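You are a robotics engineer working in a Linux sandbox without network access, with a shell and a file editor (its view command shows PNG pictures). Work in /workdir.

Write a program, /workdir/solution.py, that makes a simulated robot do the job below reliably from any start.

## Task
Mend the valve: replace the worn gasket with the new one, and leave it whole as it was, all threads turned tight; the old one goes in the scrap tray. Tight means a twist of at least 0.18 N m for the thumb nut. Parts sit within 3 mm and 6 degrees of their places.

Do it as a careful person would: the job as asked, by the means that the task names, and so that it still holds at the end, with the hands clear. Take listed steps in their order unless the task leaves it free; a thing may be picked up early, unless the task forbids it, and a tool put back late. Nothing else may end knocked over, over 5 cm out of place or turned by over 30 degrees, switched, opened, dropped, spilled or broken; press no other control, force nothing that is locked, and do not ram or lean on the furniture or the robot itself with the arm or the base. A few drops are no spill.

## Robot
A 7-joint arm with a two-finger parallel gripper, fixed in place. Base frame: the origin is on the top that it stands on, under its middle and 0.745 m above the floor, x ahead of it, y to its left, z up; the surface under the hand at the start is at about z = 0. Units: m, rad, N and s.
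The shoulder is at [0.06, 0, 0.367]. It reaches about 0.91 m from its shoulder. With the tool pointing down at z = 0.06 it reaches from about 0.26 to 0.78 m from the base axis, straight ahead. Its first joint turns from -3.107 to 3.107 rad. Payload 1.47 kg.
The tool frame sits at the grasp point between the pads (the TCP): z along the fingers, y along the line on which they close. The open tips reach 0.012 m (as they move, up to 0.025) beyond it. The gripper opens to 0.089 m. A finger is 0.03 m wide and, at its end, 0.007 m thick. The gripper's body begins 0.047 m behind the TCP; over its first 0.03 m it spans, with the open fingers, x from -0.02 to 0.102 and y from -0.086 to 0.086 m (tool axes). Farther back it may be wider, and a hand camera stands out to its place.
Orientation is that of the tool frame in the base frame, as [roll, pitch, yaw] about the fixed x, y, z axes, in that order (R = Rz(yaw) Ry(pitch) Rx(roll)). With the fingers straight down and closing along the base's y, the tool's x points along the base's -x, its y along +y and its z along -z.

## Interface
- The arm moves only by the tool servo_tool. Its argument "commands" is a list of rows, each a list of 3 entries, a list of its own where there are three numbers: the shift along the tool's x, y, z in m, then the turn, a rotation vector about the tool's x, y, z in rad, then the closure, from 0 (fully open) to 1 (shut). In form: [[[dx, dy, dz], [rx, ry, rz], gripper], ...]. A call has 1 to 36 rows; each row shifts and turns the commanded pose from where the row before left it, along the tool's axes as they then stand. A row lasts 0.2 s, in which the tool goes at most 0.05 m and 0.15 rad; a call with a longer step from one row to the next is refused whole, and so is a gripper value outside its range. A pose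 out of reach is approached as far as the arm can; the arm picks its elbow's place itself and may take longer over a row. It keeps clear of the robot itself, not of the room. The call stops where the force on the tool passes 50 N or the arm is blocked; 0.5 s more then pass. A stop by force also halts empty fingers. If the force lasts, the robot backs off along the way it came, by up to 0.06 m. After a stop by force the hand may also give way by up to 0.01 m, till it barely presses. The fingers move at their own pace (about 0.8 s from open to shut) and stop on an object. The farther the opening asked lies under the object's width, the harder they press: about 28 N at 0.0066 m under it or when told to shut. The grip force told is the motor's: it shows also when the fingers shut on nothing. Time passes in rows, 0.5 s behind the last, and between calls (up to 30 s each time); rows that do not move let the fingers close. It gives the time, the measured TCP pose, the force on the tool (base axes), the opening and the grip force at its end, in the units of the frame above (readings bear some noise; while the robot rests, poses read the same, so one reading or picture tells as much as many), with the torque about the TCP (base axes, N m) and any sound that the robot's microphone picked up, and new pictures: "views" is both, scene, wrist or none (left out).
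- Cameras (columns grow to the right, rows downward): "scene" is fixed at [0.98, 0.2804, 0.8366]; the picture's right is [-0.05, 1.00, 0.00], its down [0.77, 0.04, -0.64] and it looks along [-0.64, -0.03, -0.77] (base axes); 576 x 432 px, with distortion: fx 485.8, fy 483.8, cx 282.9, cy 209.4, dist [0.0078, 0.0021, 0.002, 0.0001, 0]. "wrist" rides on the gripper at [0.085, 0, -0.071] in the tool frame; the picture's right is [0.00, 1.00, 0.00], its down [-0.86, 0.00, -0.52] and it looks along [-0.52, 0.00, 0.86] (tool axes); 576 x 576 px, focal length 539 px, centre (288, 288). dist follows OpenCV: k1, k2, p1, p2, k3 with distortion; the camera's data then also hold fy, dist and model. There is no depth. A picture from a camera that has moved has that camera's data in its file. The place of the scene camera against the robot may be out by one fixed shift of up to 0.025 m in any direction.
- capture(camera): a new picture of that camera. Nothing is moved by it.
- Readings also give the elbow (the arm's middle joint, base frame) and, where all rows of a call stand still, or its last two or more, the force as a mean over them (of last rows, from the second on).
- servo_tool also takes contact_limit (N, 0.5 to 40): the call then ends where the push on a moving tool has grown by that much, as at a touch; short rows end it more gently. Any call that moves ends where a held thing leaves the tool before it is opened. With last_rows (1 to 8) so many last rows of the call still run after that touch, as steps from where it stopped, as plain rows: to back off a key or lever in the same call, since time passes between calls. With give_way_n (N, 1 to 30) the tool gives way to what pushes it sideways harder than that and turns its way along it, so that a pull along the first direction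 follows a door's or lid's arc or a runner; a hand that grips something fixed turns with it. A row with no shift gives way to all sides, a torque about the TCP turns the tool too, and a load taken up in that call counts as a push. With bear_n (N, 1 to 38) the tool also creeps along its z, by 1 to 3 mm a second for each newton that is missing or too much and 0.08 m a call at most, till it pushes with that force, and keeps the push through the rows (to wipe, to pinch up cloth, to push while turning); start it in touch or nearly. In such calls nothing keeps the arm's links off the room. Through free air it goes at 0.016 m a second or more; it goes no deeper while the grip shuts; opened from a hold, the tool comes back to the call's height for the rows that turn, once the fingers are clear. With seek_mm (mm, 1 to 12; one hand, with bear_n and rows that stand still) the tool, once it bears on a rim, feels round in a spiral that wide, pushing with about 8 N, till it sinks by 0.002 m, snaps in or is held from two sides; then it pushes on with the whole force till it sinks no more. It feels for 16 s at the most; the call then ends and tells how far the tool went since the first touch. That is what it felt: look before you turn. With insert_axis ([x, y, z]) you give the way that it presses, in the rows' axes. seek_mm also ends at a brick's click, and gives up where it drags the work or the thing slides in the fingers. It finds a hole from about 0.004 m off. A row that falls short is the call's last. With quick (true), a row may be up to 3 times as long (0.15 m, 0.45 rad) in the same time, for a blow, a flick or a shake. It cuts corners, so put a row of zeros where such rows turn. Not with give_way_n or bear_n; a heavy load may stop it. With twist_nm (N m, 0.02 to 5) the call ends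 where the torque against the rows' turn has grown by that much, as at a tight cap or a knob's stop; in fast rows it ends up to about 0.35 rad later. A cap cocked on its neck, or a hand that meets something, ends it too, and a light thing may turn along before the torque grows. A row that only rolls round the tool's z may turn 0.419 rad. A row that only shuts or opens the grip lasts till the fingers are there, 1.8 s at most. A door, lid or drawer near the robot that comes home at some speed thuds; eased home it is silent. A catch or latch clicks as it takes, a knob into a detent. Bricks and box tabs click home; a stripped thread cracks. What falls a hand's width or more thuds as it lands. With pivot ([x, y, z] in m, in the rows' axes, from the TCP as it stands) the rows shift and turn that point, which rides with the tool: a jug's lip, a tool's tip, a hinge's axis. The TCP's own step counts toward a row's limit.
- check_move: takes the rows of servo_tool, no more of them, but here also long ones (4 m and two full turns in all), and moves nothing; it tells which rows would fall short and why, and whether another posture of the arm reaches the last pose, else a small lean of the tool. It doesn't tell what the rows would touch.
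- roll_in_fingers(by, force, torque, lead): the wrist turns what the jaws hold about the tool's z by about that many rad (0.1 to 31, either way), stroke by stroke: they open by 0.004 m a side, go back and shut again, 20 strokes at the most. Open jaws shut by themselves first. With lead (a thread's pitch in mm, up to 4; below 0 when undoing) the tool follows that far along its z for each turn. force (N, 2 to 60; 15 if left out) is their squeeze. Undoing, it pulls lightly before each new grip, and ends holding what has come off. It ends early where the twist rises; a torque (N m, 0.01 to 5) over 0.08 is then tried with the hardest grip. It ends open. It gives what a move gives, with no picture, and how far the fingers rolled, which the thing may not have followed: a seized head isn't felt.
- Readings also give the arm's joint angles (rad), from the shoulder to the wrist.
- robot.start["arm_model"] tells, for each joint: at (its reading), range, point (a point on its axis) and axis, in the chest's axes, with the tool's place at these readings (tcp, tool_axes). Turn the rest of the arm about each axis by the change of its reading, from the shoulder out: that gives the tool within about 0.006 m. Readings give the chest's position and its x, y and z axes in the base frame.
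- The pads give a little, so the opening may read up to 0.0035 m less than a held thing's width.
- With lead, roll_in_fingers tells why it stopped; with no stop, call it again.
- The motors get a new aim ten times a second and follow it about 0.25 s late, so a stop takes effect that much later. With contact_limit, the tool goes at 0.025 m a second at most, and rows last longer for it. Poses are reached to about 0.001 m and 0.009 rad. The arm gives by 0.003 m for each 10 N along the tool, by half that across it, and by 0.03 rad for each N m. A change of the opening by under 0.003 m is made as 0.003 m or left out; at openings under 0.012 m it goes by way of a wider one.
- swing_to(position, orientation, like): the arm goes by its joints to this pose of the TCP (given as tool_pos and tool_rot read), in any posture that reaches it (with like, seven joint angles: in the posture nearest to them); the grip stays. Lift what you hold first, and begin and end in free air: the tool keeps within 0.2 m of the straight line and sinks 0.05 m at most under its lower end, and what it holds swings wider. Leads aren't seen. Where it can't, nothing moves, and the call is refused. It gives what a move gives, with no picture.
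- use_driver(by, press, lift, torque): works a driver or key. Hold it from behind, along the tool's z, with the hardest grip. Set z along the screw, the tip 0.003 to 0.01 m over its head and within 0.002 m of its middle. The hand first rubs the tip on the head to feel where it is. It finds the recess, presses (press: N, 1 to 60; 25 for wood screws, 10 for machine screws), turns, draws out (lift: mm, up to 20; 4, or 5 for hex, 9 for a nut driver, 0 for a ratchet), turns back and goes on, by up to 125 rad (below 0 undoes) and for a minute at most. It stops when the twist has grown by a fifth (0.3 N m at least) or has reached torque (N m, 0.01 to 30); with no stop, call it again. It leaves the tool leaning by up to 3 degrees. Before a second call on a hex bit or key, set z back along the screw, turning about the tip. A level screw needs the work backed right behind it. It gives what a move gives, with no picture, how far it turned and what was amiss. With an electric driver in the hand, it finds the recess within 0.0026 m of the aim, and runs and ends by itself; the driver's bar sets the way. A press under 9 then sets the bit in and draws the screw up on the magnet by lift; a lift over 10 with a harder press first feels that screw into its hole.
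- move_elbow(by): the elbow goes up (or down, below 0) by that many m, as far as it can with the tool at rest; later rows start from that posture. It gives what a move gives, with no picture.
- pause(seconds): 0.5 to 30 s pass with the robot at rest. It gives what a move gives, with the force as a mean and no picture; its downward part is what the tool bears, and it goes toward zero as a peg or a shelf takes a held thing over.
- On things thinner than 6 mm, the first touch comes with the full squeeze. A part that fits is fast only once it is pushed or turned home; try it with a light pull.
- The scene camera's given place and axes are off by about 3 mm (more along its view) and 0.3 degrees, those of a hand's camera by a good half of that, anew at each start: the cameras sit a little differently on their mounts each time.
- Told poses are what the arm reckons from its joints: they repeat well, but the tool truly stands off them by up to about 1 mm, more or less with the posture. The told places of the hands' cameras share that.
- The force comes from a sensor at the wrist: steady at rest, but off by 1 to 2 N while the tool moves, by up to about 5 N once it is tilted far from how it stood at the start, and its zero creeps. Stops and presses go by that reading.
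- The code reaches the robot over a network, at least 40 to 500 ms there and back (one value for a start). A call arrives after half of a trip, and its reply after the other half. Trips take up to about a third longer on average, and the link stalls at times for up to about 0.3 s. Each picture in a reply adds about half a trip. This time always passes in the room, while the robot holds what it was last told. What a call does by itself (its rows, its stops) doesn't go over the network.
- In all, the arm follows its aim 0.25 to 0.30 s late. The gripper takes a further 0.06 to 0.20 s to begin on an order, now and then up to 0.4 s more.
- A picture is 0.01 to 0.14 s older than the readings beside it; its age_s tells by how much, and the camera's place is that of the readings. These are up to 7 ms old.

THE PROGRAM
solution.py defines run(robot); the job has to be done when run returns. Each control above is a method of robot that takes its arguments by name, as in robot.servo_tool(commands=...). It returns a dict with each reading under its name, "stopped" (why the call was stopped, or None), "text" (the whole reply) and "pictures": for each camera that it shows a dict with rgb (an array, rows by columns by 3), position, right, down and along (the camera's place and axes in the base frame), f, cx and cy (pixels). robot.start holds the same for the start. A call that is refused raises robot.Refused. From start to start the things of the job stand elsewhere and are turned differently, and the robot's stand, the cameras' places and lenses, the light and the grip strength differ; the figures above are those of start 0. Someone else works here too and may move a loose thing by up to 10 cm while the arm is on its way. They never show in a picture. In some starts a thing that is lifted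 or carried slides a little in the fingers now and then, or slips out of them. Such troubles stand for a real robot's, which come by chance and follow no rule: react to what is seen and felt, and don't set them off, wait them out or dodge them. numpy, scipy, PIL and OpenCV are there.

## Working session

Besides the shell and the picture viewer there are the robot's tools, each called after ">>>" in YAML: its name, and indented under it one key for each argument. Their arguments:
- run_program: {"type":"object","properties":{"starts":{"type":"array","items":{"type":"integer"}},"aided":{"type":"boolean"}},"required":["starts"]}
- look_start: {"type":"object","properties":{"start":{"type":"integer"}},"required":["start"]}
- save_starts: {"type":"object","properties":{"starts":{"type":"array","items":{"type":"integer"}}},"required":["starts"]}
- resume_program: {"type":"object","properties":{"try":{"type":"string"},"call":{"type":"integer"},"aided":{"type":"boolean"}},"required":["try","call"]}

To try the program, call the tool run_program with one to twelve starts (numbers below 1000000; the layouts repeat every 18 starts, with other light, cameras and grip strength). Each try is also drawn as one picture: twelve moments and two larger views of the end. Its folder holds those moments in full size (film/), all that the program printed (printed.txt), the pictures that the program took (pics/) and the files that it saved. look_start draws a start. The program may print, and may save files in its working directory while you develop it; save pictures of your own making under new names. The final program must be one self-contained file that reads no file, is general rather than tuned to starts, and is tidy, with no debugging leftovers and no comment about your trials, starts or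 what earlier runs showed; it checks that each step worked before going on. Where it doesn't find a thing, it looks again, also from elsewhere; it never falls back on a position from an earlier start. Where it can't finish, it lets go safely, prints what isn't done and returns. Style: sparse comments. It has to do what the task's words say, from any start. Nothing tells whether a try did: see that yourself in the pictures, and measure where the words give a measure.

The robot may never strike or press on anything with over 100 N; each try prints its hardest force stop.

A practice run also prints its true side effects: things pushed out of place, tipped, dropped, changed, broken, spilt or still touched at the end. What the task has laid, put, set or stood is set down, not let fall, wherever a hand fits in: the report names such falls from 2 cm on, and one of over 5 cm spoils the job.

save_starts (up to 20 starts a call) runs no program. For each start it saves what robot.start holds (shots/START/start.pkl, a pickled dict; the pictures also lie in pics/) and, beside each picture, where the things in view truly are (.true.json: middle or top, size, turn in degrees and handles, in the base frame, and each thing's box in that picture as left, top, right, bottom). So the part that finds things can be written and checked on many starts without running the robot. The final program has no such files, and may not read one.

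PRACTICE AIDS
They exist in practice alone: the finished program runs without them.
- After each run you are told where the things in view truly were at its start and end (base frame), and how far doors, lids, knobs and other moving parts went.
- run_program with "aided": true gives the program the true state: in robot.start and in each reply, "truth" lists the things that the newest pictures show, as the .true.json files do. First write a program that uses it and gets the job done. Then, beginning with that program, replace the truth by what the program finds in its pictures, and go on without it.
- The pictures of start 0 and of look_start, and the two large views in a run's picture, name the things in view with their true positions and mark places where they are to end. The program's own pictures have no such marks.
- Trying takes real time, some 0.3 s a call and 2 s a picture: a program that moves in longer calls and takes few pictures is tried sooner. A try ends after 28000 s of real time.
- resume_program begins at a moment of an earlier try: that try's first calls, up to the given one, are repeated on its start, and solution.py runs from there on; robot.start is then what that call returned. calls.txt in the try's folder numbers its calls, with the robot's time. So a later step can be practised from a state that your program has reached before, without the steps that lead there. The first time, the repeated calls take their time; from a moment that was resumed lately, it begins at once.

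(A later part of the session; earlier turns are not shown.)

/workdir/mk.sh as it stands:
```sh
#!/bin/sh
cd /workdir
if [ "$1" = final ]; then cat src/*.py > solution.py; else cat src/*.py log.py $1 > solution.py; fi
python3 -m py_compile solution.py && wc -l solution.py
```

```bash
cd /workdir; grep -E "CARRY|RAISE|TURNOVER|UNTWIST|REFUSED|found|MOVED|reach |tighten|seen|turned" runs/070_start221/log.txt | cut -c1-215
```

```text
  2    3.9 RAISE CRAMPED a pose is out of reach
  2    3.9 UNTWIST [2.299, -1.824, -0.431, 1.941, -1.363, 2.709, -3.06] [-0.17  0.38  0.41 -1.99  0.   -0.01 -0.  ]
  4    6.3 RAISE CRAMPED a pose is out of reach
 28   83.2 CARRY handle
 31   95.7   reach handle [-0.81  0.26  0.16  0.03  0.    0.   -0.  ] awk 0.79
 49  138.6 CARRY thumb nut
 52  145.4   reach thumb nut [-0.53  0.27  0.12  1.31 -0.   -0.    0.  ] awk 0.87
 89  261.6 CARRY thumb nut
 92  268.2   reach thumb nut [-1.02  0.2   0.12  0.75  0.   -0.    0.  ] awk 1.62
131  389.7 CARRY thumb nut
134  397.1   reach thumb nut [-0.93  0.33  0.12 -0.39  0.   -0.    0.  ] awk 0.17
136  412.1 UNTWIST [0.278, -0.586, -1.279, 2.693, -0.813, 0.822, 0.983] [-0.93  0.33  0.18 -0.38 -0.    0.   -0.  ]
170  526.8 RAISE LOST a part slipped out of the fingers
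170  526.8    seen scene [('new gasket', [0.383, -0.334, 0.005], 57.0, 0), ('valve rotor', [0.237, -0.187, 0.106], -45.0, 0), ('valve lid', [0.247, -0.178, 0.1], -45.0, 0), ('thumb nut', [0.467, -0.288, 0.01], 10.0,
170  526.8    seen wrist [('new gasket', [0.383, -0.334, 0.005], 57.0, 0), ('valve rotor', [0.237, -0.187, 0.106], -45.0, 0), ('valve lid', [0.247, -0.178, 0.1], -45.0, 0), ('thumb nut', [0.467, -0.288, 0.01], 10.0,
183  552.3   found #34 [0.8] [635.1, -275.0, 0.0] [0.0, -0.0, -139.8] lean 0 | true [0.636, -0.275, 0.01] yaw 111.0 tilt 0 err [-0.9, 0.0, -0.5] dyaw 0.0
186  559.8 CARRY lid
189  564.7   reach lid [-0.81  0.26  0.13  0.03  0.    0.   -0.  ] awk 0.83
207  610.1 CARRY rotor
210  616.6   reach rotor [-0.81  0.26  0.15  0.03  0.    0.   -0.  ] awk 0.81
228  656.9 CARRY worn gasket
231  664.7   reach worn gasket [-0.7   0.26  0.09 -1.66 -0.    0.44  0.  ] awk 0.64
249  710.6 CARRY new gasket
249  710.6   reach new gasket [-0.75  0.45  0.03 -1.08  0.    0.44 -0.  ] awk 0.11
267  742.3 CARRY rotor
267  742.3   reach rotor [-1.07  0.41  0.09  0.01  0.01 -0.   -0.  ] awk 0.00
269  748.6 UNTWIST [0.625, -0.897, -1.66, 2.374, -1.105, 1.049, 0.766] [-1.07  0.41  0.16  0.01  0.01 -0.   -0.  ]
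291  794.6 CARRY lid
291  794.6   reach lid [-1.02  0.56  0.05 -0.03 -0.   -0.    0.  ] awk 0.00
310  837.7 CARRY thumb nut
310  837.7   reach thumb nut [-0.62  0.5   0.03 -0.95  0.   -0.   -0.  ] awk 0.12
355  963.5   tighten True [0.25, 0.32, 0.18, 0.21, 0.16, 0.09, 0.12, 0.3, 0.4] z 0.0001 w 0.0239
357  966.8 CARRY thumb nut
357  966.8   reach thumb nut [-0.43  0.57  0.03  0.43  0.   -0.   -0.  ] awk 0.04
369  993.7 RAISE CRAMPED a pose is out of reach
369  993.7 UNTWIST LOADED [-1.363, -0.937, 0.501, 3.124, 0.503, 0.955, -1.091] [-1.01  0.2   0.19  0.75  0.    0.01  0.  ]
371 1005.1 RAISE LOST a part slipped out of the fingers
371 1005.1    seen scene [('valve rotor', [0.238, -0.187, 0.106], -46.0, 0), ('valve lid', [0.247, -0.178, 0.1], -45.0, 0), ('thumb nut', [0.291, -0.134, 0.096], 137.0, 0), ('thumb nut', [0.53, -0.42, 0.022], 113.0,
371 1005.1    seen wrist [('valve rotor', [0.238, -0.187, 0.106], -46.0, 0), ('valve lid', [0.247, -0.178, 0.1], -45.0, 0), ('thumb nut', [0.291, -0.134, 0.096], 137.0, 0), ('thumb nut', [0.53, -0.42, 0.022], 113.0,
383 1030.9   found #82 [0.0, 0.0] [529.6, -419.0, 8.2] [0.0, -0.0, -168.2] lean 0 | true [0.53, -0.42, 0.022] yaw 113.0 tilt 173 err [-0.4, 1.0, -4.3] dyaw 0.0
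383 1030.9   reach thumb nut [-0.73  0.63  0.04 -1.68 -0.    0.   -0.  ] awk 2.19
398 1068.7 RAISE BLOCKED nothing bears the thumb nut
417 1116.2   found #91 [0.75] [530.2, -427.1, 28.4] [22.8, 5.5, -167.4] lean 156 | true [0.529, -0.424, 0.018] yaw 111.0 tilt 152 err [-0.5, 0.4, 1.8] dyaw 0.0
417 1116.2 TURNOVER thumb nut
417 1116.2   reach thumb nut [-0.73  0.62  0.03 -0.39  0.    0.8  -0.  ] awk 2.33
419 1131.5 UNTWIST [1.981, -0.724, -2.637, 1.957, -2.14, 0.569, 2.213] [-0.73  0.62  0.11 -0.39 -0.    0.8  -0.  ]
430 1162.2 RAISE BLOCKED the fingers would not go round the thumb nut
442 1187.4   found #97 [0.97] [530.3, -428.5, 28.2] [23.5, 4.9, -163.9] lean 155 | true [0.529, -0.425, 0.018] yaw 111.0 tilt 152 err [-0.6, -0.0, 1.5] dyaw 0.0
445 1195.3 TURNOVER thumb nut
445 1195.3   reach thumb nut [-0.75  0.62  0.04  0.15  0.2   0.84  0.09] awk 1.61
448 1216.9 UNTWIST [-0.131, 0.787, -0.698, 1.998, 2.295, 0.674, -1.915] [-0.75  0.62  0.11  0.15  0.2   0.84  0.09]
459 1246.7 RAISE BLOCKED the thumb nut could not be gripped
471 1272.3   found #104 [0.98] [530.0, -435.9, 27.6] [18.7, 5.9, -175.6] lean 160 | true [0.529, -0.433, 0.018] yaw 101.0 tilt 157 err [-0.2, 0.1, 0.7] dyaw 0.0
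474 1279.3 TURNOVER thumb nut
474 1279.3   reach thumb nut [-0.77  0.63  0.04  0.59  0.28  0.86  0.13] awk 1.06
488 1330.5 RAISE BLOCKED the thumb nut would not go down on the bench
491 1339.7 RAISE LOST a part slipped out of the fingers
491 1339.7    seen scene [('valve rotor', [0.238, -0.187, 0.106], -46.0, 0), ('valve lid', [0.247, -0.178, 0.1], -45.0, 0), ('thumb nut', [0.291, -0.134, 0.096], 137.0, 0), ('thumb nut', [0.531, -0.438, 0.015], -114
491 1339.7    seen wrist [('valve rotor', [0.238, -0.187, 0.106], -46.0, 0), ('valve lid', [0.247, -0.178, 0.1], -45.0, 0), ('thumb nut', [0.291, -0.134, 0.096], 137.0, 0), ('thumb nut', [0.531, -0.438, 0.015], -114
503 1365.9   found #114 [0.0, 0.0] [523.7, -441.4, 10.7] [35.5, 27.3, 83.2] lean 52 | true [0.531, -0.438, 0.015] yaw -114.0 tilt 52 err [-0.9, 0.4, 1.6] dyaw 0.0
518 1398.8   found #120 [0.96, 0.0, 0.0, 0.0, 0.0] [421.5, -395.2, 19.7] [16.7, 6.3, 40.0] lean 18 | true [0.423, -0.396, 0.024] yaw -32.0 tilt 18 err [-0.3, 0.1, -0.1] dyaw 0.0
518 1398.8   recheck #120 [] MOVED
518 1398.8 TURNOVER thumb nut
521 1407.6   reach thumb nut [-0.74  0.64  0.04  1.28 -0.   -0.03  0.  ] awk 2.18
530 1438.0 RAISE BLOCKED the thumb nut could not be gripped
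543 1467.5   found #127 [0.64] [535.5, -446.6, 3.5] [0.0, -0.0, 83.5] lean 0 | true [0.537, -0.447, 0.014] yaw -96.0 tilt 0 err [-1.5, 0.4, -1.0] dyaw 0.0
546 1475.0   reach thumb nut [-0.75  0.65  0.04 -0.15 -0.   -0.    0.  ] awk 2.66
554 1506.5 RAISE BLOCKED the fingers would not go round the thumb nut
567 1532.3   found #134 [1.0] [536.7, -447.2, 4.7] [0.0, -0.0, 83.5] lean 0 | true [0.537, -0.447, 0.014] yaw -96.0 tilt 0 err [-0.3, -0.2, 0.2] dyaw 0.0
570 1539.6   reach thumb nut [-0.75  0.65  0.04  0.38  0.    0.   -0.  ] awk 2.65
578 1572.3 RAISE BLOCKED the fingers would not go round the thumb nut
591 1598.4   found #141 [1.0] [538.9, -448.5, 4.7] [0.0, -0.0, 83.5] lean 0 | true [0.54, -0.449, 0.014] yaw -96.0 tilt 0 err [-1.1, 0.5, 0.2] dyaw 0.0
594 1605.5 TURNOVER thumb nut
595 1605.5   reach thumb nut [-0.75  0.66  0.04  0.64  0.    0.52  0.  ] awk 1.21
603 1646.8 RAISE BLOCKED the fingers would not go round the thumb nut
616 1672.7   found #149 [1.0] [540.3, -450.5, 4.2] [0.0, -0.0, 83.5] lean 0 | true [0.541, -0.451, 0.014] yaw -96.0 tilt 0 err [-0.7, 0.5, -0.3] dyaw 0.0
619 1680.2   reach thumb nut [-0.75  0.66  0.04 -0.67  0.    0.   -0.  ] awk 2.78
628 1714.5 RAISE BLOCKED the thumb nut could not be gripped
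641 1742.7   found #156 [0.0, 0.0] [586.3, -444.6, 8.5] [-41.8, -14.3, 83.5] lean 50 | true [0.58, -0.447, 0.015] yaw -93.0 tilt 52 err [-0.9, 0.8, -0.5] dyaw 0.0
652 1768.6   found #161 [0.05, 0.09, 0.0] [471.9, -412.3, 18.9] [15.7, 5.7, 48.3] lean 17 | true [0.474, -0.413, 0.023] yaw -24.0 tilt 17 err [-0.9, 0.2, 0.2] dyaw 0.3
652 1768.6   recheck #161 [] MOVED
652 1768.6 TURNOVER thumb nut
655 1778.1   reach thumb nut [-0.72  0.68  0.03  0.94  0.    0.36  0.  ] awk 0.50
672 1830.5   turned [326.4, -378.4, 3.6] [-2.1, -1.2, -49.1] lean 2 hand [-0.98  0.47  0.03 -1.12  0.   -0.48  0.  ]
682 1855.5   found #169 [0.98] [323.8, -379.0, 0.0] [0.0, -0.0, -49.1] lean 0 | true [0.324, -0.38, 0.01] yaw 127.0 tilt 0 err [-0.2, 1.0, -0.5] dyaw 0.0
682 1855.5   reach thumb nut [-0.96  0.46  0.03  0.63  0.   -0.   -0.  ] awk 0.06
694 1886.9 RAISE CRAMPED a pose is out of reach
694 1886.9 UNTWIST LOADED [1.166, 1.686, -1.822, 3.046, 1.319, 1.709, 1.255] [-1.01  0.2   0.17 -2.13 -0.    0.01 -0.  ]
697 1901.6 REFUSED swing_to it found no way there; nothing moved
698 1917.7 RAISE CRAMPED a pose is out of reach
717 1964.4   found #177 [0.99] [324.3, -379.5, 0.0] [0.0, -0.0, -49.0] lean 0 | true [0.325, -0.38, 0.01] yaw 128.0 tilt 0 err [-0.7, 0.5, -0.5] dyaw 0.0
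717 1964.4   reach thumb nut [-0.96  0.46  0.03  0.63  0.   -0.    0.  ] awk 0.06
719 1975.4 UNTWIST [1.503, -0.532, -2.501, 2.238, -0.62, 0.553, -0.19] [-0.96  0.46  0.09  0.63 -0.   -0.    0.  ]
734 2015.0 RAISE CRAMPED a pose is out of reach
734 2015.0 UNTWIST LOADED [-0.995, -0.735, -0.037, 3.157, -0.033, 0.726, -0.216] [-1.02  0.2   0.17  0.24  0.   -0.01 -0.  ]
735 2016.0 RAISE CRAMPED a pose is out of reach
772 2145.6   tighten True [0.04, 0.15, 0.29, 0.16, 0.2, 0.49, 0.37] z 0.0001 w 0.0245
774 2148.8 CARRY thumb nut
774 2148.8   reach thumb nut [-0.45  0.64  0.03  0.1  -0.   -0.    0.  ] awk 0.44
777 2161.8 UNTWIST [2.142, -1.084, -2.334, 1.396, -0.848, 1.023, 0.335] [-0.45  0.64  0.09  0.1  -0.    0.   -0.  ]
818 2299.1   tighten True [0.3, 0.36] z 0.0001 w 0.0248
820 2302.3 CARRY handle
820 2302.3   reach handle [-0.56  0.41  0.03 -0.13 -0.    0.   -0.  ] awk 0.01
850 2364.7 CARRY worn gasket
852 2366.9   reach worn gasket [-0.78  0.56  0.06  0.07 -0.1   0.16 -0.01] awk 0.13
```

View /workdir/runs/070_start221/film.png

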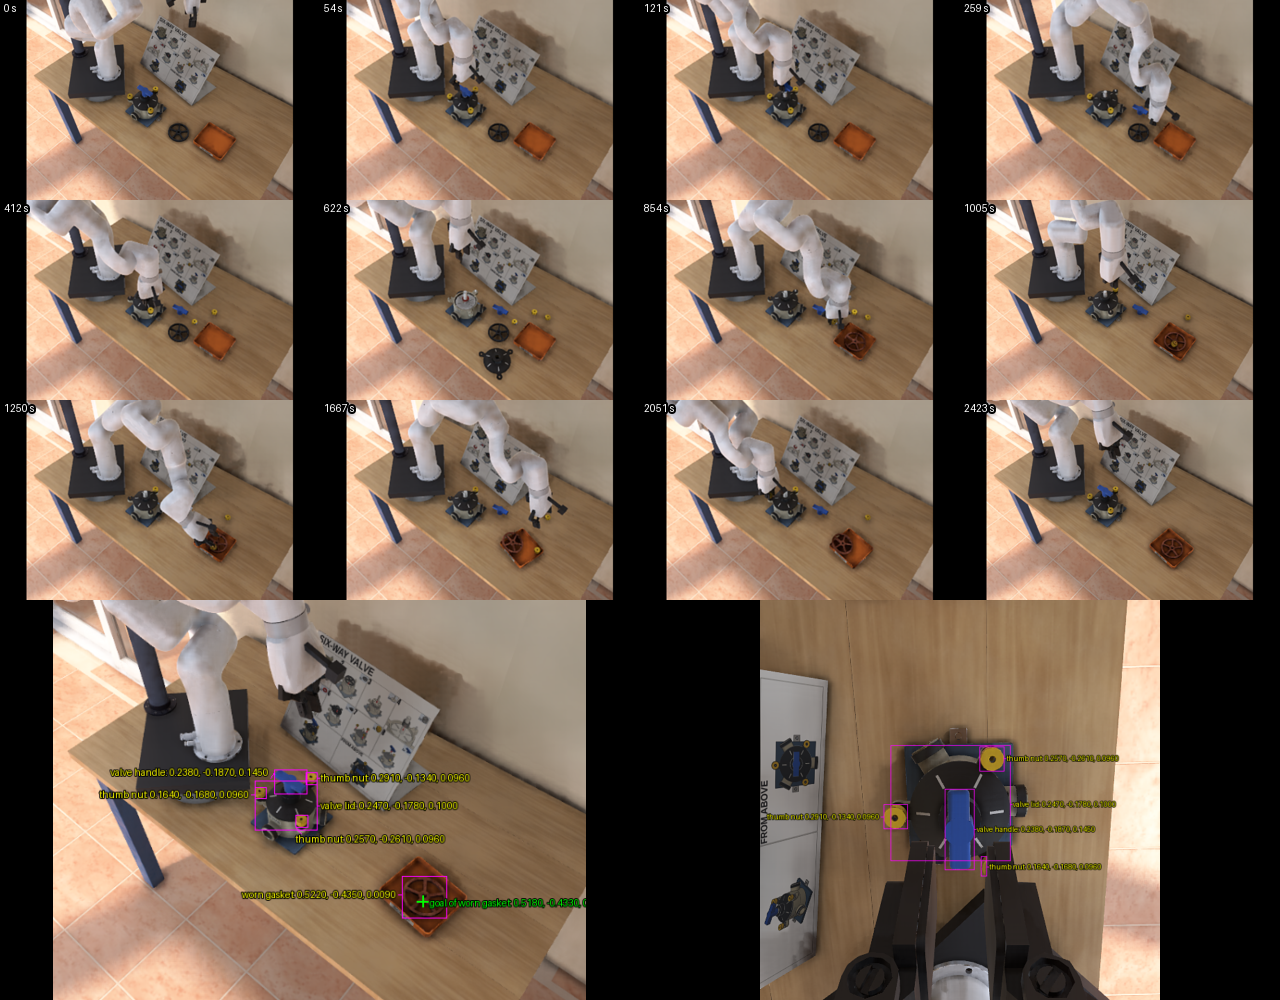

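```bash
cd /workdir && ./mk.sh final && cp solution.py /tmp/final_071.py && cp -r src /tmp/src_071 && md5sum solution.py && awk 'length>120' solution.py | wc -l && grep -cE "environ|truth|pickle|_hook" solution.py; diff solution.py /tmp/final_066.py
```

```text
1637 solution.py
e90dd5aecf87c2d6421bd639bd9415a4  solution.py
0
0
865,866c865,866
<     def untwist(self, bearing, swivel):
<         """Takes up the elbow-up posture, high in free air at that bearing; the third joint takes swivel of it."""
---
>     def untwist(self, bearing):
>         """Takes up the plain elbow-up posture, high in free air at that bearing."""
873c873
<         like = [float(bearing - swivel), 0, float(swivel), 1.9, 0, 1.2, 0]
---
>         like = [float(bearing), 0, 0, 1.9, 0, 1.2, 0]
1081,1082c1081
<         close = apart(goal[:3, 3], SHOULDER) < 0.23  # the elbow then needs the room straight behind the shoulder
<         self.arm.untwist(bearing, 0.7 * bearing * close)
---
>         self.arm.untwist(bearing)
```

>>> run_program:
  starts: [246,247,248,249,250,251,252,253,254,255,261,311]

```text
start 246: the program ran to its end; ended at 1149 s after 448 calls; force stops 0; side effects: none; picture: runs/071_start246/film.png
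truly, at the start (base frame, m): new gasket middle [0.362, 0.405, 0.005], turned 87.0 degrees; valve rotor middle [0.223, 0.343, 0.106], turned 45.0 degrees; valve lid middle [0.213, 0.353, 0.1], turned 45.0 degrees; thumb nut middle [0.169, 0.397, 0.095], turned 45.0 degrees; thumb nut middle [0.203, 0.269, 0.096], turned 45.0 degrees; thumb nut middle [0.296, 0.363, 0.096], turned 45.0 degrees; valve handle middle [0.223, 0.343, 0.145], turned 45.0 degrees; valve scrap top [0.435, 0.647, 0.004], turned 45.0 degrees
truly, at the end (base frame, m): valve rotor middle [0.223, 0.344, 0.106], turned 44.0 degrees; valve lid middle [0.213, 0.353, 0.1], turned 45.0 degrees; thumb nut middle [0.169, 0.397, 0.096], turned 167.0 degrees; thumb nut middle [0.203, 0.269, 0.096], turned 78.0 degrees; thumb nut middle [0.296, 0.363, 0.096], turned 14.0 degrees; valve handle middle [0.223, 0.344, 0.145], turned 45.0 degrees; worn gasket middle [0.436, 0.648, 0.009], turned 142.0 degrees; valve scrap top [0.435, 0.647, 0.004], turned 45.0 degrees; leaflet middle [0.004, 0.49, 0.133], turned 46.0 degrees

start 247: the program ran to its end; ended at 1185 s after 450 calls; force stops 0; side effects: none; picture: runs/071_start247/film.png
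truly, at the start (base frame, m): new gasket middle [0.419, 0.452, 0.005], turned 143.0 degrees; valve lid middle [0.248, 0.388, 0.1], turned 45.0 degrees; thumb nut middle [0.204, 0.432, 0.095], turned 45.0 degrees; thumb nut middle [0.238, 0.305, 0.096], turned 45.0 degrees; thumb nut middle [0.332, 0.398, 0.096], turned 45.0 degrees; valve handle middle [0.258, 0.378, 0.145], turned 45.0 degrees
truly, at the end (base frame, m): valve lid middle [0.248, 0.388, 0.1], turned 45.0 degrees; thumb nut middle [0.204, 0.432, 0.096], turned 135.0 degrees; thumb nut middle [0.238, 0.305, 0.096], turned -13.0 degrees; thumb nut middle [0.332, 0.398, 0.096], turned 112.0 degrees; valve handle middle [0.258, 0.378, 0.145], turned 45.0 degrees; worn gasket middle [0.471, 0.683, 0.009], turned 142.0 degrees; valve scrap top [0.471, 0.683, 0.004], turned 45.0 degrees; leaflet middle [0.059, 0.596, 0.133], turned 45.0 degrees

start 248: the program ran to its end; ended at 1302 s after 443 calls; force stops 0; side effects: none; picture: runs/071_start248/film.png
truly, at the start (base frame, m): new gasket middle [0.35, 0.426, 0.005], turned 151.0 degrees; valve rotor middle [0.223, 0.272, 0.106], turned 45.0 degrees; valve lid middle [0.213, 0.282, 0.1], turned 45.0 degrees; thumb nut middle [0.169, 0.326, 0.095], turned 45.0 degrees; thumb nut middle [0.203, 0.199, 0.096], turned 45.0 degrees; thumb nut middle [0.296, 0.292, 0.096], turned 45.0 degrees; valve handle middle [0.223, 0.272, 0.145], turned 45.0 degrees; valve scrap top [0.435, 0.576, 0.004], turned 45.0 degrees; leaflet middle [0.026, 0.416, 0.133], turned 36.0 degrees
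truly, at the end (base frame, m): valve rotor middle [0.223, 0.273, 0.106], turned 44.0 degrees; valve lid middle [0.213, 0.282, 0.1], turned 45.0 degrees; thumb nut middle [0.169, 0.326, 0.096], turned -1.0 degrees; thumb nut middle [0.203, 0.199, 0.096], turned 62.0 degrees; thumb nut middle [0.296, 0.292, 0.096], turned -138.0 degrees; valve handle middle [0.223, 0.273, 0.145], turned 45.0 degrees; worn gasket middle [0.434, 0.578, 0.009], turned 142.0 degrees; valve scrap top [0.435, 0.576, 0.004], turned 45.0 degrees; leaflet middle [0.026, 0.416, 0.133], turned 36.0 degrees

start 249: the program ran to its end; ended at 1101 s after 446 calls; force stops 0; side effects: none; picture: runs/071_start249/film.png
truly, at the start (base frame, m): new gasket middle [0.687, -0.006, 0.005], turned -159.0 degrees; valve lid middle [0.5, 0.099, 0.1], turned 0.0 degrees; thumb nut middle [0.5, 0.161, 0.095], turned 0.0 degrees; thumb nut middle [0.434, 0.047, 0.096], turned 0.0 degrees; thumb nut middle [0.566, 0.047, 0.096], turned 0.0 degrees; valve handle middle [0.5, 0.085, 0.145], turned 0.0 degrees; valve scrap top [0.865, 0.15, 0.004], turned 0.0 degrees; leaflet middle [0.632, 0.429, 0.133], turned 6.0 degrees
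truly, at the end (base frame, m): valve lid middle [0.501, 0.099, 0.1], turned 0.0 degrees; thumb nut middle [0.5, 0.161, 0.096], turned 52.0 degrees; thumb nut middle [0.434, 0.047, 0.096], turned 70.0 degrees; thumb nut middle [0.566, 0.047, 0.096], turned 10.0 degrees; valve handle middle [0.5, 0.085, 0.145], turned 0.0 degrees; worn gasket middle [0.867, 0.152, 0.009], turned 100.0 degrees; valve scrap top [0.865, 0.15, 0.004], turned 0.0 degrees

start 250: the program ran to its end; ended at 1329 s after 506 calls; force stops 0; side effects: none; picture: runs/071_start250/film.png
truly, at the start (base frame, m): new gasket middle [0.377, 0.343, 0.005], turned -36.0 degrees; valve rotor middle [0.187, 0.308, 0.106], turned 45.0 degrees; valve lid middle [0.178, 0.317, 0.1], turned 45.0 degrees; thumb nut middle [0.134, 0.361, 0.095], turned 45.0 degrees; thumb nut middle [0.168, 0.234, 0.096], turned 45.0 degrees; thumb nut middle [0.261, 0.327, 0.096], turned 45.0 degrees; valve handle middle [0.187, 0.308, 0.145], turned 45.0 degrees; valve scrap top [0.4, 0.612, 0.004], turned 45.0 degrees; leaflet middle [-0.014, 0.456, 0.133], turned 36.0 degrees
truly, at the end (base frame, m): valve rotor middle [0.188, 0.308, 0.106], turned 44.0 degrees; valve lid middle [0.178, 0.318, 0.1], turned 45.0 degrees; thumb nut middle [0.134, 0.361, 0.096], turned 155.0 degrees; thumb nut middle [0.168, 0.234, 0.096], turned -172.0 degrees; thumb nut middle [0.261, 0.327, 0.096], turned 62.0 degrees; valve handle middle [0.188, 0.308, 0.145], turned 45.0 degrees; worn gasket middle [0.4, 0.615, 0.009], turned 148.0 degrees; valve scrap top [0.4, 0.612, 0.004], turned 45.0 degrees; leaflet middle [-0.014, 0.456, 0.133], turned 36.0 degrees

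start 251: the program ran to its end; ended at 1251 s after 447 calls; force stops 0; side effects: none; picture: runs/071_start251/film.png
truly, at the start (base frame, m): new gasket middle [0.294, 0.215, 0.005], turned -46.0 degrees; valve lid middle [0.178, 0.317, 0.1], turned 45.0 degrees; thumb nut middle [0.134, 0.361, 0.095], turned 45.0 degrees; thumb nut middle [0.168, 0.234, 0.096], turned 45.0 degrees; thumb nut middle [0.261, 0.327, 0.096], turned 45.0 degrees; valve handle middle [0.187, 0.308, 0.145], turned 45.0 degrees; valve scrap top [0.4, 0.612, 0.004], turned 45.0 degrees
truly, at the end (base frame, m): valve lid middle [0.178, 0.317, 0.1], turned 45.0 degrees; thumb nut middle [0.134, 0.361, 0.096], turned 158.0 degrees; thumb nut middle [0.168, 0.234, 0.096], turned 67.0 degrees; thumb nut middle [0.261, 0.327, 0.096], turned 55.0 degrees; valve handle middle [0.187, 0.308, 0.145], turned 45.0 degrees; worn gasket middle [0.399, 0.614, 0.009], turned 148.0 degrees; valve scrap top [0.4, 0.612, 0.004], turned 45.0 degrees; leaflet middle [-0.03, 0.428, 0.133], turned 43.0 degrees

start 252: the program ran to its end; ended at 1175 s after 429 calls; force stops 0; side effects: none; picture: runs/071_start252/film.png
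truly, at the start (base frame, m): new gasket middle [0.493, 0.31, 0.005], turned -9.0 degrees; valve rotor middle [0.329, 0.308, 0.106], turned 45.0 degrees; valve lid middle [0.319, 0.317, 0.1], turned 45.0 degrees; thumb nut middle [0.275, 0.361, 0.095], turned 45.0 degrees; thumb nut middle [0.309, 0.234, 0.096], turned 45.0 degrees; thumb nut middle [0.402, 0.327, 0.096], turned 45.0 degrees; valve handle middle [0.329, 0.308, 0.145], turned 45.0 degrees; valve scrap top [0.627, 0.421, 0.004], turned -52.0 degrees; leaflet middle [0.194, 0.542, 0.133], turned 30.0 degrees
truly, at the end (base frame, m): valve lid middle [0.32, 0.318, 0.1], turned 45.0 degrees; thumb nut middle [0.275, 0.361, 0.096], turned 146.0 degrees; thumb nut middle [0.309, 0.234, 0.096], turned 138.0 degrees; thumb nut middle [0.402, 0.327, 0.096], turned 66.0 degrees; valve handle middle [0.329, 0.308, 0.145], turned 45.0 degrees; worn gasket middle [0.628, 0.421, 0.009], turned 136.0 degrees; valve scrap top [0.627, 0.422, 0.004], turned -52.0 degrees; leaflet middle [0.194, 0.542, 0.133], turned 30.0 degrees

start 253: the program ran to its end; ended at 1393 s after 466 calls; force stops 0; side effects: none; picture: runs/071_start253/film.png
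truly, at the start (base frame, m): new gasket middle [0.381, 0.471, 0.005], turned -51.0 degrees; valve rotor middle [0.223, 0.343, 0.106], turned 45.0 degrees; valve lid middle [0.213, 0.353, 0.1], turned 45.0 degrees; thumb nut middle [0.169, 0.397, 0.095], turned 45.0 degrees; thumb nut middle [0.203, 0.269, 0.096], turned 45.0 degrees; thumb nut middle [0.296, 0.363, 0.096], turned 45.0 degrees; valve handle middle [0.223, 0.343, 0.145], turned 45.0 degrees; valve scrap top [0.435, 0.647, 0.004], turned 45.0 degrees; leaflet middle [-0.058, 0.443, 0.133], turned 43.0 degrees
truly, at the end (base frame, m): valve rotor middle [0.223, 0.343, 0.106], turned 43.0 degrees; valve lid middle [0.214, 0.352, 0.1], turned 45.0 degrees; thumb nut middle [0.169, 0.397, 0.096], turned -111.0 degrees; thumb nut middle [0.203, 0.269, 0.096], turned 116.0 degrees; thumb nut middle [0.296, 0.363, 0.096], turned -97.0 degrees; valve handle middle [0.223, 0.343, 0.145], turned 45.0 degrees; worn gasket middle [0.435, 0.647, 0.009], turned 148.0 degrees; valve scrap top [0.435, 0.647, 0.004], turned 45.0 degrees

start 254: the program ran to its end; ended at 1348 s after 460 calls; force stops 0; side effects: none; picture: runs/071_start254/film.png
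truly, at the start (base frame, m): new gasket middle [0.266, 0.534, 0.005], turned 135.0 degrees; valve lid middle [0.213, 0.353, 0.1], turned 45.0 degrees; thumb nut middle [0.169, 0.397, 0.095], turned 45.0 degrees; thumb nut middle [0.203, 0.269, 0.096], turned 45.0 degrees; thumb nut middle [0.296, 0.363, 0.096], turned 45.0 degrees; valve handle middle [0.223, 0.343, 0.145], turned 45.0 degrees; valve scrap top [0.435, 0.647, 0.004], turned 45.0 degrees; leaflet middle [-0.054, 0.562, 0.133], turned 51.0 degrees
truly, at the end (base frame, m): valve lid middle [0.213, 0.353, 0.1], turned 45.0 degrees; thumb nut middle [0.169, 0.397, 0.096], turned -112.0 degrees; thumb nut middle [0.203, 0.269, 0.096], turned 125.0 degrees; thumb nut middle [0.296, 0.363, 0.096], turned -38.0 degrees; valve handle middle [0.223, 0.343, 0.145], turned 45.0 degrees; worn gasket middle [0.435, 0.649, 0.009], turned 148.0 degrees; valve scrap top [0.435, 0.647, 0.004], turned 45.0 degrees

start 255: the program ran to its end; ended at 1289 s after 477 calls; force stops 0; side effects: none; picture: runs/071_start255/film.png
truly, at the start (base frame, m): new gasket middle [0.386, 0.32, 0.005], turned -60.0 degrees; valve lid middle [0.213, 0.282, 0.1], turned 45.0 degrees; thumb nut middle [0.169, 0.326, 0.095], turned 45.0 degrees; thumb nut middle [0.203, 0.199, 0.096], turned 45.0 degrees; thumb nut middle [0.296, 0.292, 0.096], turned 45.0 degrees; valve handle middle [0.223, 0.272, 0.145], turned 45.0 degrees; valve scrap top [0.435, 0.576, 0.004], turned 45.0 degrees
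truly, at the end (base frame, m): valve rotor middle [0.222, 0.273, 0.106], turned 45.0 degrees; valve lid middle [0.213, 0.282, 0.1], turned 45.0 degrees; thumb nut middle [0.169, 0.326, 0.096], turned -174.0 degrees; thumb nut middle [0.203, 0.199, 0.096], turned 65.0 degrees; thumb nut middle [0.296, 0.292, 0.096], turned 56.0 degrees; valve handle middle [0.222, 0.273, 0.145], turned 45.0 degrees; worn gasket middle [0.433, 0.578, 0.009], turned 148.0 degrees; valve scrap top [0.435, 0.577, 0.004], turned 45.0 degrees

start 261: the program ran to its end; ended at 1267 s after 466 calls; force stops 0; side effects: none; picture: runs/071_start261/film.png
truly, at the start (base frame, m): new gasket middle [0.364, -0.388, 0.005], turned 171.0 degrees; valve lid middle [0.282, -0.142, 0.1], turned -45.0 degrees; thumb nut middle [0.326, -0.098, 0.095], turned -45.0 degrees; thumb nut middle [0.199, -0.132, 0.096], turned -45.0 degrees; thumb nut middle [0.292, -0.225, 0.096], turned -45.0 degrees; valve handle middle [0.272, -0.152, 0.145], turned -45.0 degrees; valve scrap top [0.576, -0.364, 0.004], turned -45.0 degrees; leaflet middle [0.411, 0.072, 0.133], turned -30.0 degrees
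truly, at the end (base frame, m): valve lid middle [0.282, -0.143, 0.1], turned -45.0 degrees; thumb nut middle [0.326, -0.098, 0.096], turned 102.0 degrees; thumb nut middle [0.199, -0.132, 0.096], turned 136.0 degrees; thumb nut middle [0.292, -0.225, 0.096], turned -27.0 degrees; valve handle middle [0.273, -0.153, 0.145], turned -45.0 degrees; worn gasket middle [0.578, -0.361, 0.009], turned 48.0 degrees; valve scrap top [0.577, -0.364, 0.004], turned -45.0 degrees; leaflet middle [0.411, 0.072, 0.133], turned -30.0 degrees

start 311: the program ran to its end; ended at 1236 s after 471 calls; force stops 0; side effects: none; picture: runs/071_start311/film.png
truly, at the start (base frame, m): new gasket middle [0.383, -0.334, 0.005], turned 57.0 degrees; valve lid middle [0.247, -0.178, 0.1], turned -45.0 degrees; thumb nut middle [0.291, -0.134, 0.095], turned -45.0 degrees; thumb nut middle [0.164, -0.168, 0.096], turned -45.0 degrees; thumb nut middle [0.257, -0.261, 0.096], turned -45.0 degrees; valve handle middle [0.237, -0.187, 0.145], turned -45.0 degrees; valve scrap top [0.541, -0.399, 0.004], turned -45.0 degrees; scrap tray middle [0.541, -0.399, 0.011], turned -45.0 degrees; leaflet middle [0.426, 0.045, 0.133], turned -54.0 degrees
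truly, at the end (base frame, m): valve lid middle [0.247, -0.177, 0.1], turned -45.0 degrees; thumb nut middle [0.291, -0.134, 0.096], turned 141.0 degrees; thumb nut middle [0.164, -0.168, 0.096], turned 119.0 degrees; thumb nut middle [0.257, -0.261, 0.096], turned -2.0 degrees; valve handle middle [0.237, -0.187, 0.145], turned -45.0 degrees; worn gasket middle [0.543, -0.399, 0.009], turned 48.0 degrees; valve scrap top [0.541, -0.4, 0.004], turned -45.0 degrees
```

```bash
cd /workdir && md5sum solution.py /tmp/final_071.py; for d in runs/071_start*; do echo "$d: $(wc -c < $d/printed.txt) bytes printed; $(ls $d/pics | grep -c wrist.png) wrist pictures"; cat $d/printed.txt; done
```

```text
e90dd5aecf87c2d6421bd639bd9415a4  solution.py
e90dd5aecf87c2d6421bd639bd9415a4  /tmp/final_071.py
runs/071_start246: 0 bytes printed; 87 wrist pictures
runs/071_start247: 0 bytes printed; 88 wrist pictures
runs/071_start248: 0 bytes printed; 87 wrist pictures
runs/071_start249: 0 bytes printed; 86 wrist pictures
runs/071_start250: 0 bytes printed; 100 wrist pictures
runs/071_start251: 0 bytes printed; 87 wrist pictures
runs/071_start252: 0 bytes printed; 86 wrist pictures
runs/071_start253: 0 bytes printed; 92 wrist pictures
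runs/071_start254: 0 bytes printed; 90 wrist pictures
runs/071_start255: 0 bytes printed; 94 wrist pictures
runs/071_start261: 0 bytes printed; 87 wrist pictures
runs/071_start311: 0 bytes printed; 88 wrist pictures
```

>>> run_program:
  starts: [256,258,259,260,262,263]

```text
start 256: the program ran to its end; ended at 1120 s after 447 calls; force stops 0; side effects: none; picture: runs/072_start256/film.png
truly, at the start (base frame, m): new gasket middle [0.459, 0.361, 0.005], turned 85.0 degrees; valve rotor middle [0.258, 0.308, 0.106], turned 45.0 degrees; valve lid middle [0.248, 0.317, 0.1], turned 45.0 degrees; thumb nut middle [0.204, 0.361, 0.095], turned 45.0 degrees; thumb nut middle [0.238, 0.234, 0.096], turned 45.0 degrees; thumb nut middle [0.332, 0.327, 0.096], turned 45.0 degrees; valve handle middle [0.258, 0.308, 0.145], turned 45.0 degrees; valve scrap top [0.47, 0.612, 0.004], turned 45.0 degrees
truly, at the end (base frame, m): valve rotor middle [0.258, 0.308, 0.106], turned 44.0 degrees; valve lid middle [0.249, 0.317, 0.1], turned 45.0 degrees; thumb nut middle [0.204, 0.361, 0.096], turned -123.0 degrees; thumb nut middle [0.238, 0.234, 0.096], turned 130.0 degrees; thumb nut middle [0.332, 0.327, 0.096], turned 39.0 degrees; valve handle middle [0.258, 0.308, 0.145], turned 45.0 degrees; worn gasket middle [0.472, 0.614, 0.009], turned 142.0 degrees; valve scrap top [0.471, 0.612, 0.004], turned 45.0 degrees

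start 258: the program ran to its end; ended at 1212 s after 456 calls; force stops 0; side effects: none; picture: runs/072_start258/film.png
truly, at the start (base frame, m): new gasket middle [0.204, 0.383, 0.005], turned 159.0 degrees; valve lid middle [0.284, 0.282, 0.1], turned 45.0 degrees; thumb nut middle [0.24, 0.326, 0.095], turned 45.0 degrees; thumb nut middle [0.274, 0.199, 0.096], turned 45.0 degrees; thumb nut middle [0.367, 0.292, 0.096], turned 45.0 degrees; valve handle middle [0.294, 0.272, 0.145], turned 45.0 degrees; valve scrap top [0.506, 0.576, 0.004], turned 45.0 degrees
truly, at the end (base frame, m): valve lid middle [0.284, 0.282, 0.1], turned 45.0 degrees; thumb nut middle [0.24, 0.326, 0.096], turned 111.0 degrees; thumb nut middle [0.274, 0.199, 0.096], turned 34.0 degrees; thumb nut middle [0.367, 0.292, 0.096], turned 51.0 degrees; valve handle middle [0.294, 0.272, 0.145], turned 45.0 degrees; worn gasket middle [0.505, 0.578, 0.009], turned 148.0 degrees; valve scrap top [0.506, 0.577, 0.004], turned 45.0 degrees

start 259: the program ran to its end; ended at 1231 s after 444 calls; force stops 0; side effects: none; picture: runs/072_start259/film.png
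truly, at the start (base frame, m): new gasket middle [0.383, 0.368, 0.005], turned 11.0 degrees; valve lid middle [0.213, 0.282, 0.1], turned 45.0 degrees; thumb nut middle [0.169, 0.326, 0.095], turned 45.0 degrees; thumb nut middle [0.203, 0.199, 0.096], turned 45.0 degrees; thumb nut middle [0.296, 0.292, 0.096], turned 45.0 degrees; valve handle middle [0.223, 0.272, 0.145], turned 45.0 degrees; valve scrap top [0.435, 0.576, 0.004], turned 45.0 degrees
truly, at the end (base frame, m): valve lid middle [0.213, 0.282, 0.1], turned 45.0 degrees; thumb nut middle [0.169, 0.326, 0.096], turned 163.0 degrees; thumb nut middle [0.203, 0.199, 0.096], turned 111.0 degrees; thumb nut middle [0.296, 0.292, 0.096], turned 82.0 degrees; valve handle middle [0.223, 0.272, 0.145], turned 45.0 degrees; worn gasket middle [0.432, 0.575, 0.009], turned 142.0 degrees; valve scrap top [0.435, 0.577, 0.004], turned 45.0 degrees

start 260: the program ran to its end; ended at 1488 s after 533 calls; force stops 0; side effects: none; picture: runs/072_start260/film.png
truly, at the start (base frame, m): new gasket middle [0.463, -0.026, 0.005], turned 171.0 degrees; valve lid middle [0.3, 0.099, 0.1], turned 0.0 degrees; thumb nut middle [0.3, 0.161, 0.095], turned 0.0 degrees; thumb nut middle [0.234, 0.047, 0.096], turned 0.0 degrees; thumb nut middle [0.366, 0.047, 0.096], turned 0.0 degrees; valve handle middle [0.3, 0.085, 0.145], turned 0.0 degrees; valve scrap top [0.665, 0.15, 0.004], turned 0.0 degrees; leaflet middle [0.421, 0.4, 0.133], turned -14.0 degrees
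truly, at the end (base frame, m): valve lid middle [0.3, 0.099, 0.1], turned 0.0 degrees; thumb nut middle [0.3, 0.161, 0.096], turned -160.0 degrees; thumb nut middle [0.234, 0.047, 0.096], turned -171.0 degrees; thumb nut middle [0.366, 0.047, 0.096], turned 4.0 degrees; valve handle middle [0.3, 0.085, 0.145], turned 0.0 degrees; worn gasket middle [0.669, 0.151, 0.009], turned 100.0 degrees; valve scrap top [0.666, 0.15, 0.004], turned 0.0 degrees

start 262: the program ran to its end; ended at 1154 s after 477 calls; force stops 0; side effects: none; picture: runs/072_start262/film.png
truly, at the start (base frame, m): new gasket middle [0.493, 0.435, 0.005], turned -135.0 degrees; valve rotor middle [0.294, 0.343, 0.106], turned 45.0 degrees; valve lid middle [0.284, 0.353, 0.1], turned 45.0 degrees; thumb nut middle [0.24, 0.397, 0.095], turned 45.0 degrees; thumb nut middle [0.274, 0.269, 0.096], turned 45.0 degrees; thumb nut middle [0.367, 0.363, 0.096], turned 45.0 degrees; valve handle middle [0.294, 0.343, 0.145], turned 45.0 degrees; valve scrap top [0.506, 0.647, 0.004], turned 45.0 degrees
truly, at the end (base frame, m): valve rotor middle [0.294, 0.343, 0.106], turned 44.0 degrees; valve lid middle [0.284, 0.353, 0.1], turned 45.0 degrees; thumb nut middle [0.24, 0.397, 0.096], turned 106.0 degrees; thumb nut middle [0.274, 0.269, 0.096], turned 90.0 degrees; thumb nut middle [0.367, 0.363, 0.096], turned 129.0 degrees; valve handle middle [0.294, 0.343, 0.145], turned 45.0 degrees; worn gasket middle [0.506, 0.649, 0.009], turned 142.0 degrees; valve scrap top [0.506, 0.648, 0.004], turned 45.0 degrees; leaflet middle [0.139, 0.608, 0.133], turned 46.0 degrees

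start 263: the program ran to its end; ended at 1275 s after 512 calls; force stops 0; side effects: none; picture: runs/072_start263/film.png
truly, at the start (base frame, m): new gasket middle [0.699, -0.102, 0.005], turned 40.0 degrees; valve rotor middle [0.5, -0.115, 0.106], turned 0.0 degrees; valve lid middle [0.5, -0.101, 0.1], turned 0.0 degrees; thumb nut middle [0.5, -0.039, 0.095], turned 0.0 degrees; thumb nut middle [0.434, -0.153, 0.096], turned 0.0 degrees; thumb nut middle [0.566, -0.153, 0.096], turned 0.0 degrees; valve handle middle [0.5, -0.115, 0.145], turned 0.0 degrees; valve scrap top [0.865, -0.05, 0.004], turned 0.0 degrees; leaflet middle [0.399, 0.108, 0.133], turned -2.0 degrees
truly, at the end (base frame, m): valve rotor middle [0.501, -0.115, 0.106], turned -1.0 degrees; valve lid middle [0.5, -0.101, 0.1], turned 0.0 degrees; thumb nut middle [0.5, -0.039, 0.096], turned -37.0 degrees; thumb nut middle [0.434, -0.153, 0.096], turned 25.0 degrees; thumb nut middle [0.566, -0.153, 0.096], turned 63.0 degrees; valve handle middle [0.501, -0.115, 0.145], turned 1.0 degrees; worn gasket middle [0.868, -0.05, 0.009], turned 80.0 degrees; valve scrap top [0.866, -0.05, 0.004], turned 0.0 degrees; leaflet middle [0.399, 0.108, 0.133], turned -2.0 degrees
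```

```bash
cd /workdir && md5sum solution.py; cat runs/071_start*/printed.txt runs/072_start*/printed.txt | wc -c; python - <<'EOF'
import glob, os, cv2, numpy as np
ims = []
for d in sorted(glob.glob('runs/07[12]_start*'), key=lambda d: d[-3:]):
    fs = sorted(glob.glob(d + '/pics/*_wrist.png'))
    print(d[-3:], len(fs), end=' | ')
    a, b = (cv2.resize(cv2.imread(f)[130:450, 128:448], (200, 200), interpolation=cv2.INTER_AREA) for f in (fs[-1], fs[-2]))
    im = np.hstack([a, b]); cv2.putText(im, d[-3:], (3, 18), 0, 0.65, (0, 255, 0), 2); ims.append(im)
ims += [np.zeros_like(ims[0])] * 2
cv2.imwrite('pics/ends_072.png', np.vstack([np.hstack(ims[i:i + 4]) for i in range(0, 20, 4)]))

def sheet(d, out):
    fs = sorted(glob.glob(f'runs/{d}/pics/*_wrist.png'))[10:]
    ims = []
    for f in fs:
        im = cv2.resize(cv2.imread(f), (140, 140), interpolation=cv2.INTER_AREA)
        cv2.putText(im, os.path.basename(f)[:3], (2, 13), 0, 0.45, (0, 255, 0), 1); ims.append(im)
    ims += [np.zeros_like(ims[0])] * (-len(ims) % 13)
    cv2.imwrite(out, np.vstack([np.hstack(ims[i:i + 13]) for i in range(0, len(ims), 13)]))
for d in '071_start250', '072_start260', '072_start263', '071_start255', '072_start262', '071_start253', '071_start254':
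    sheet(d, f'pics/all_{d[-3:]}.png')
EOF
```

```text
e90dd5aecf87c2d6421bd639bd9415a4  solution.py
0
246 87 | 247 88 | 248 87 | 249 86 | 250 100 | 251 87 | 252 86 | 253 92 | 254 90 | 255 94 | 256 88 | 258 92 | 259 88 | 260 100 | 261 87 | 262 93 | 263 102 | 311 88 | 
```

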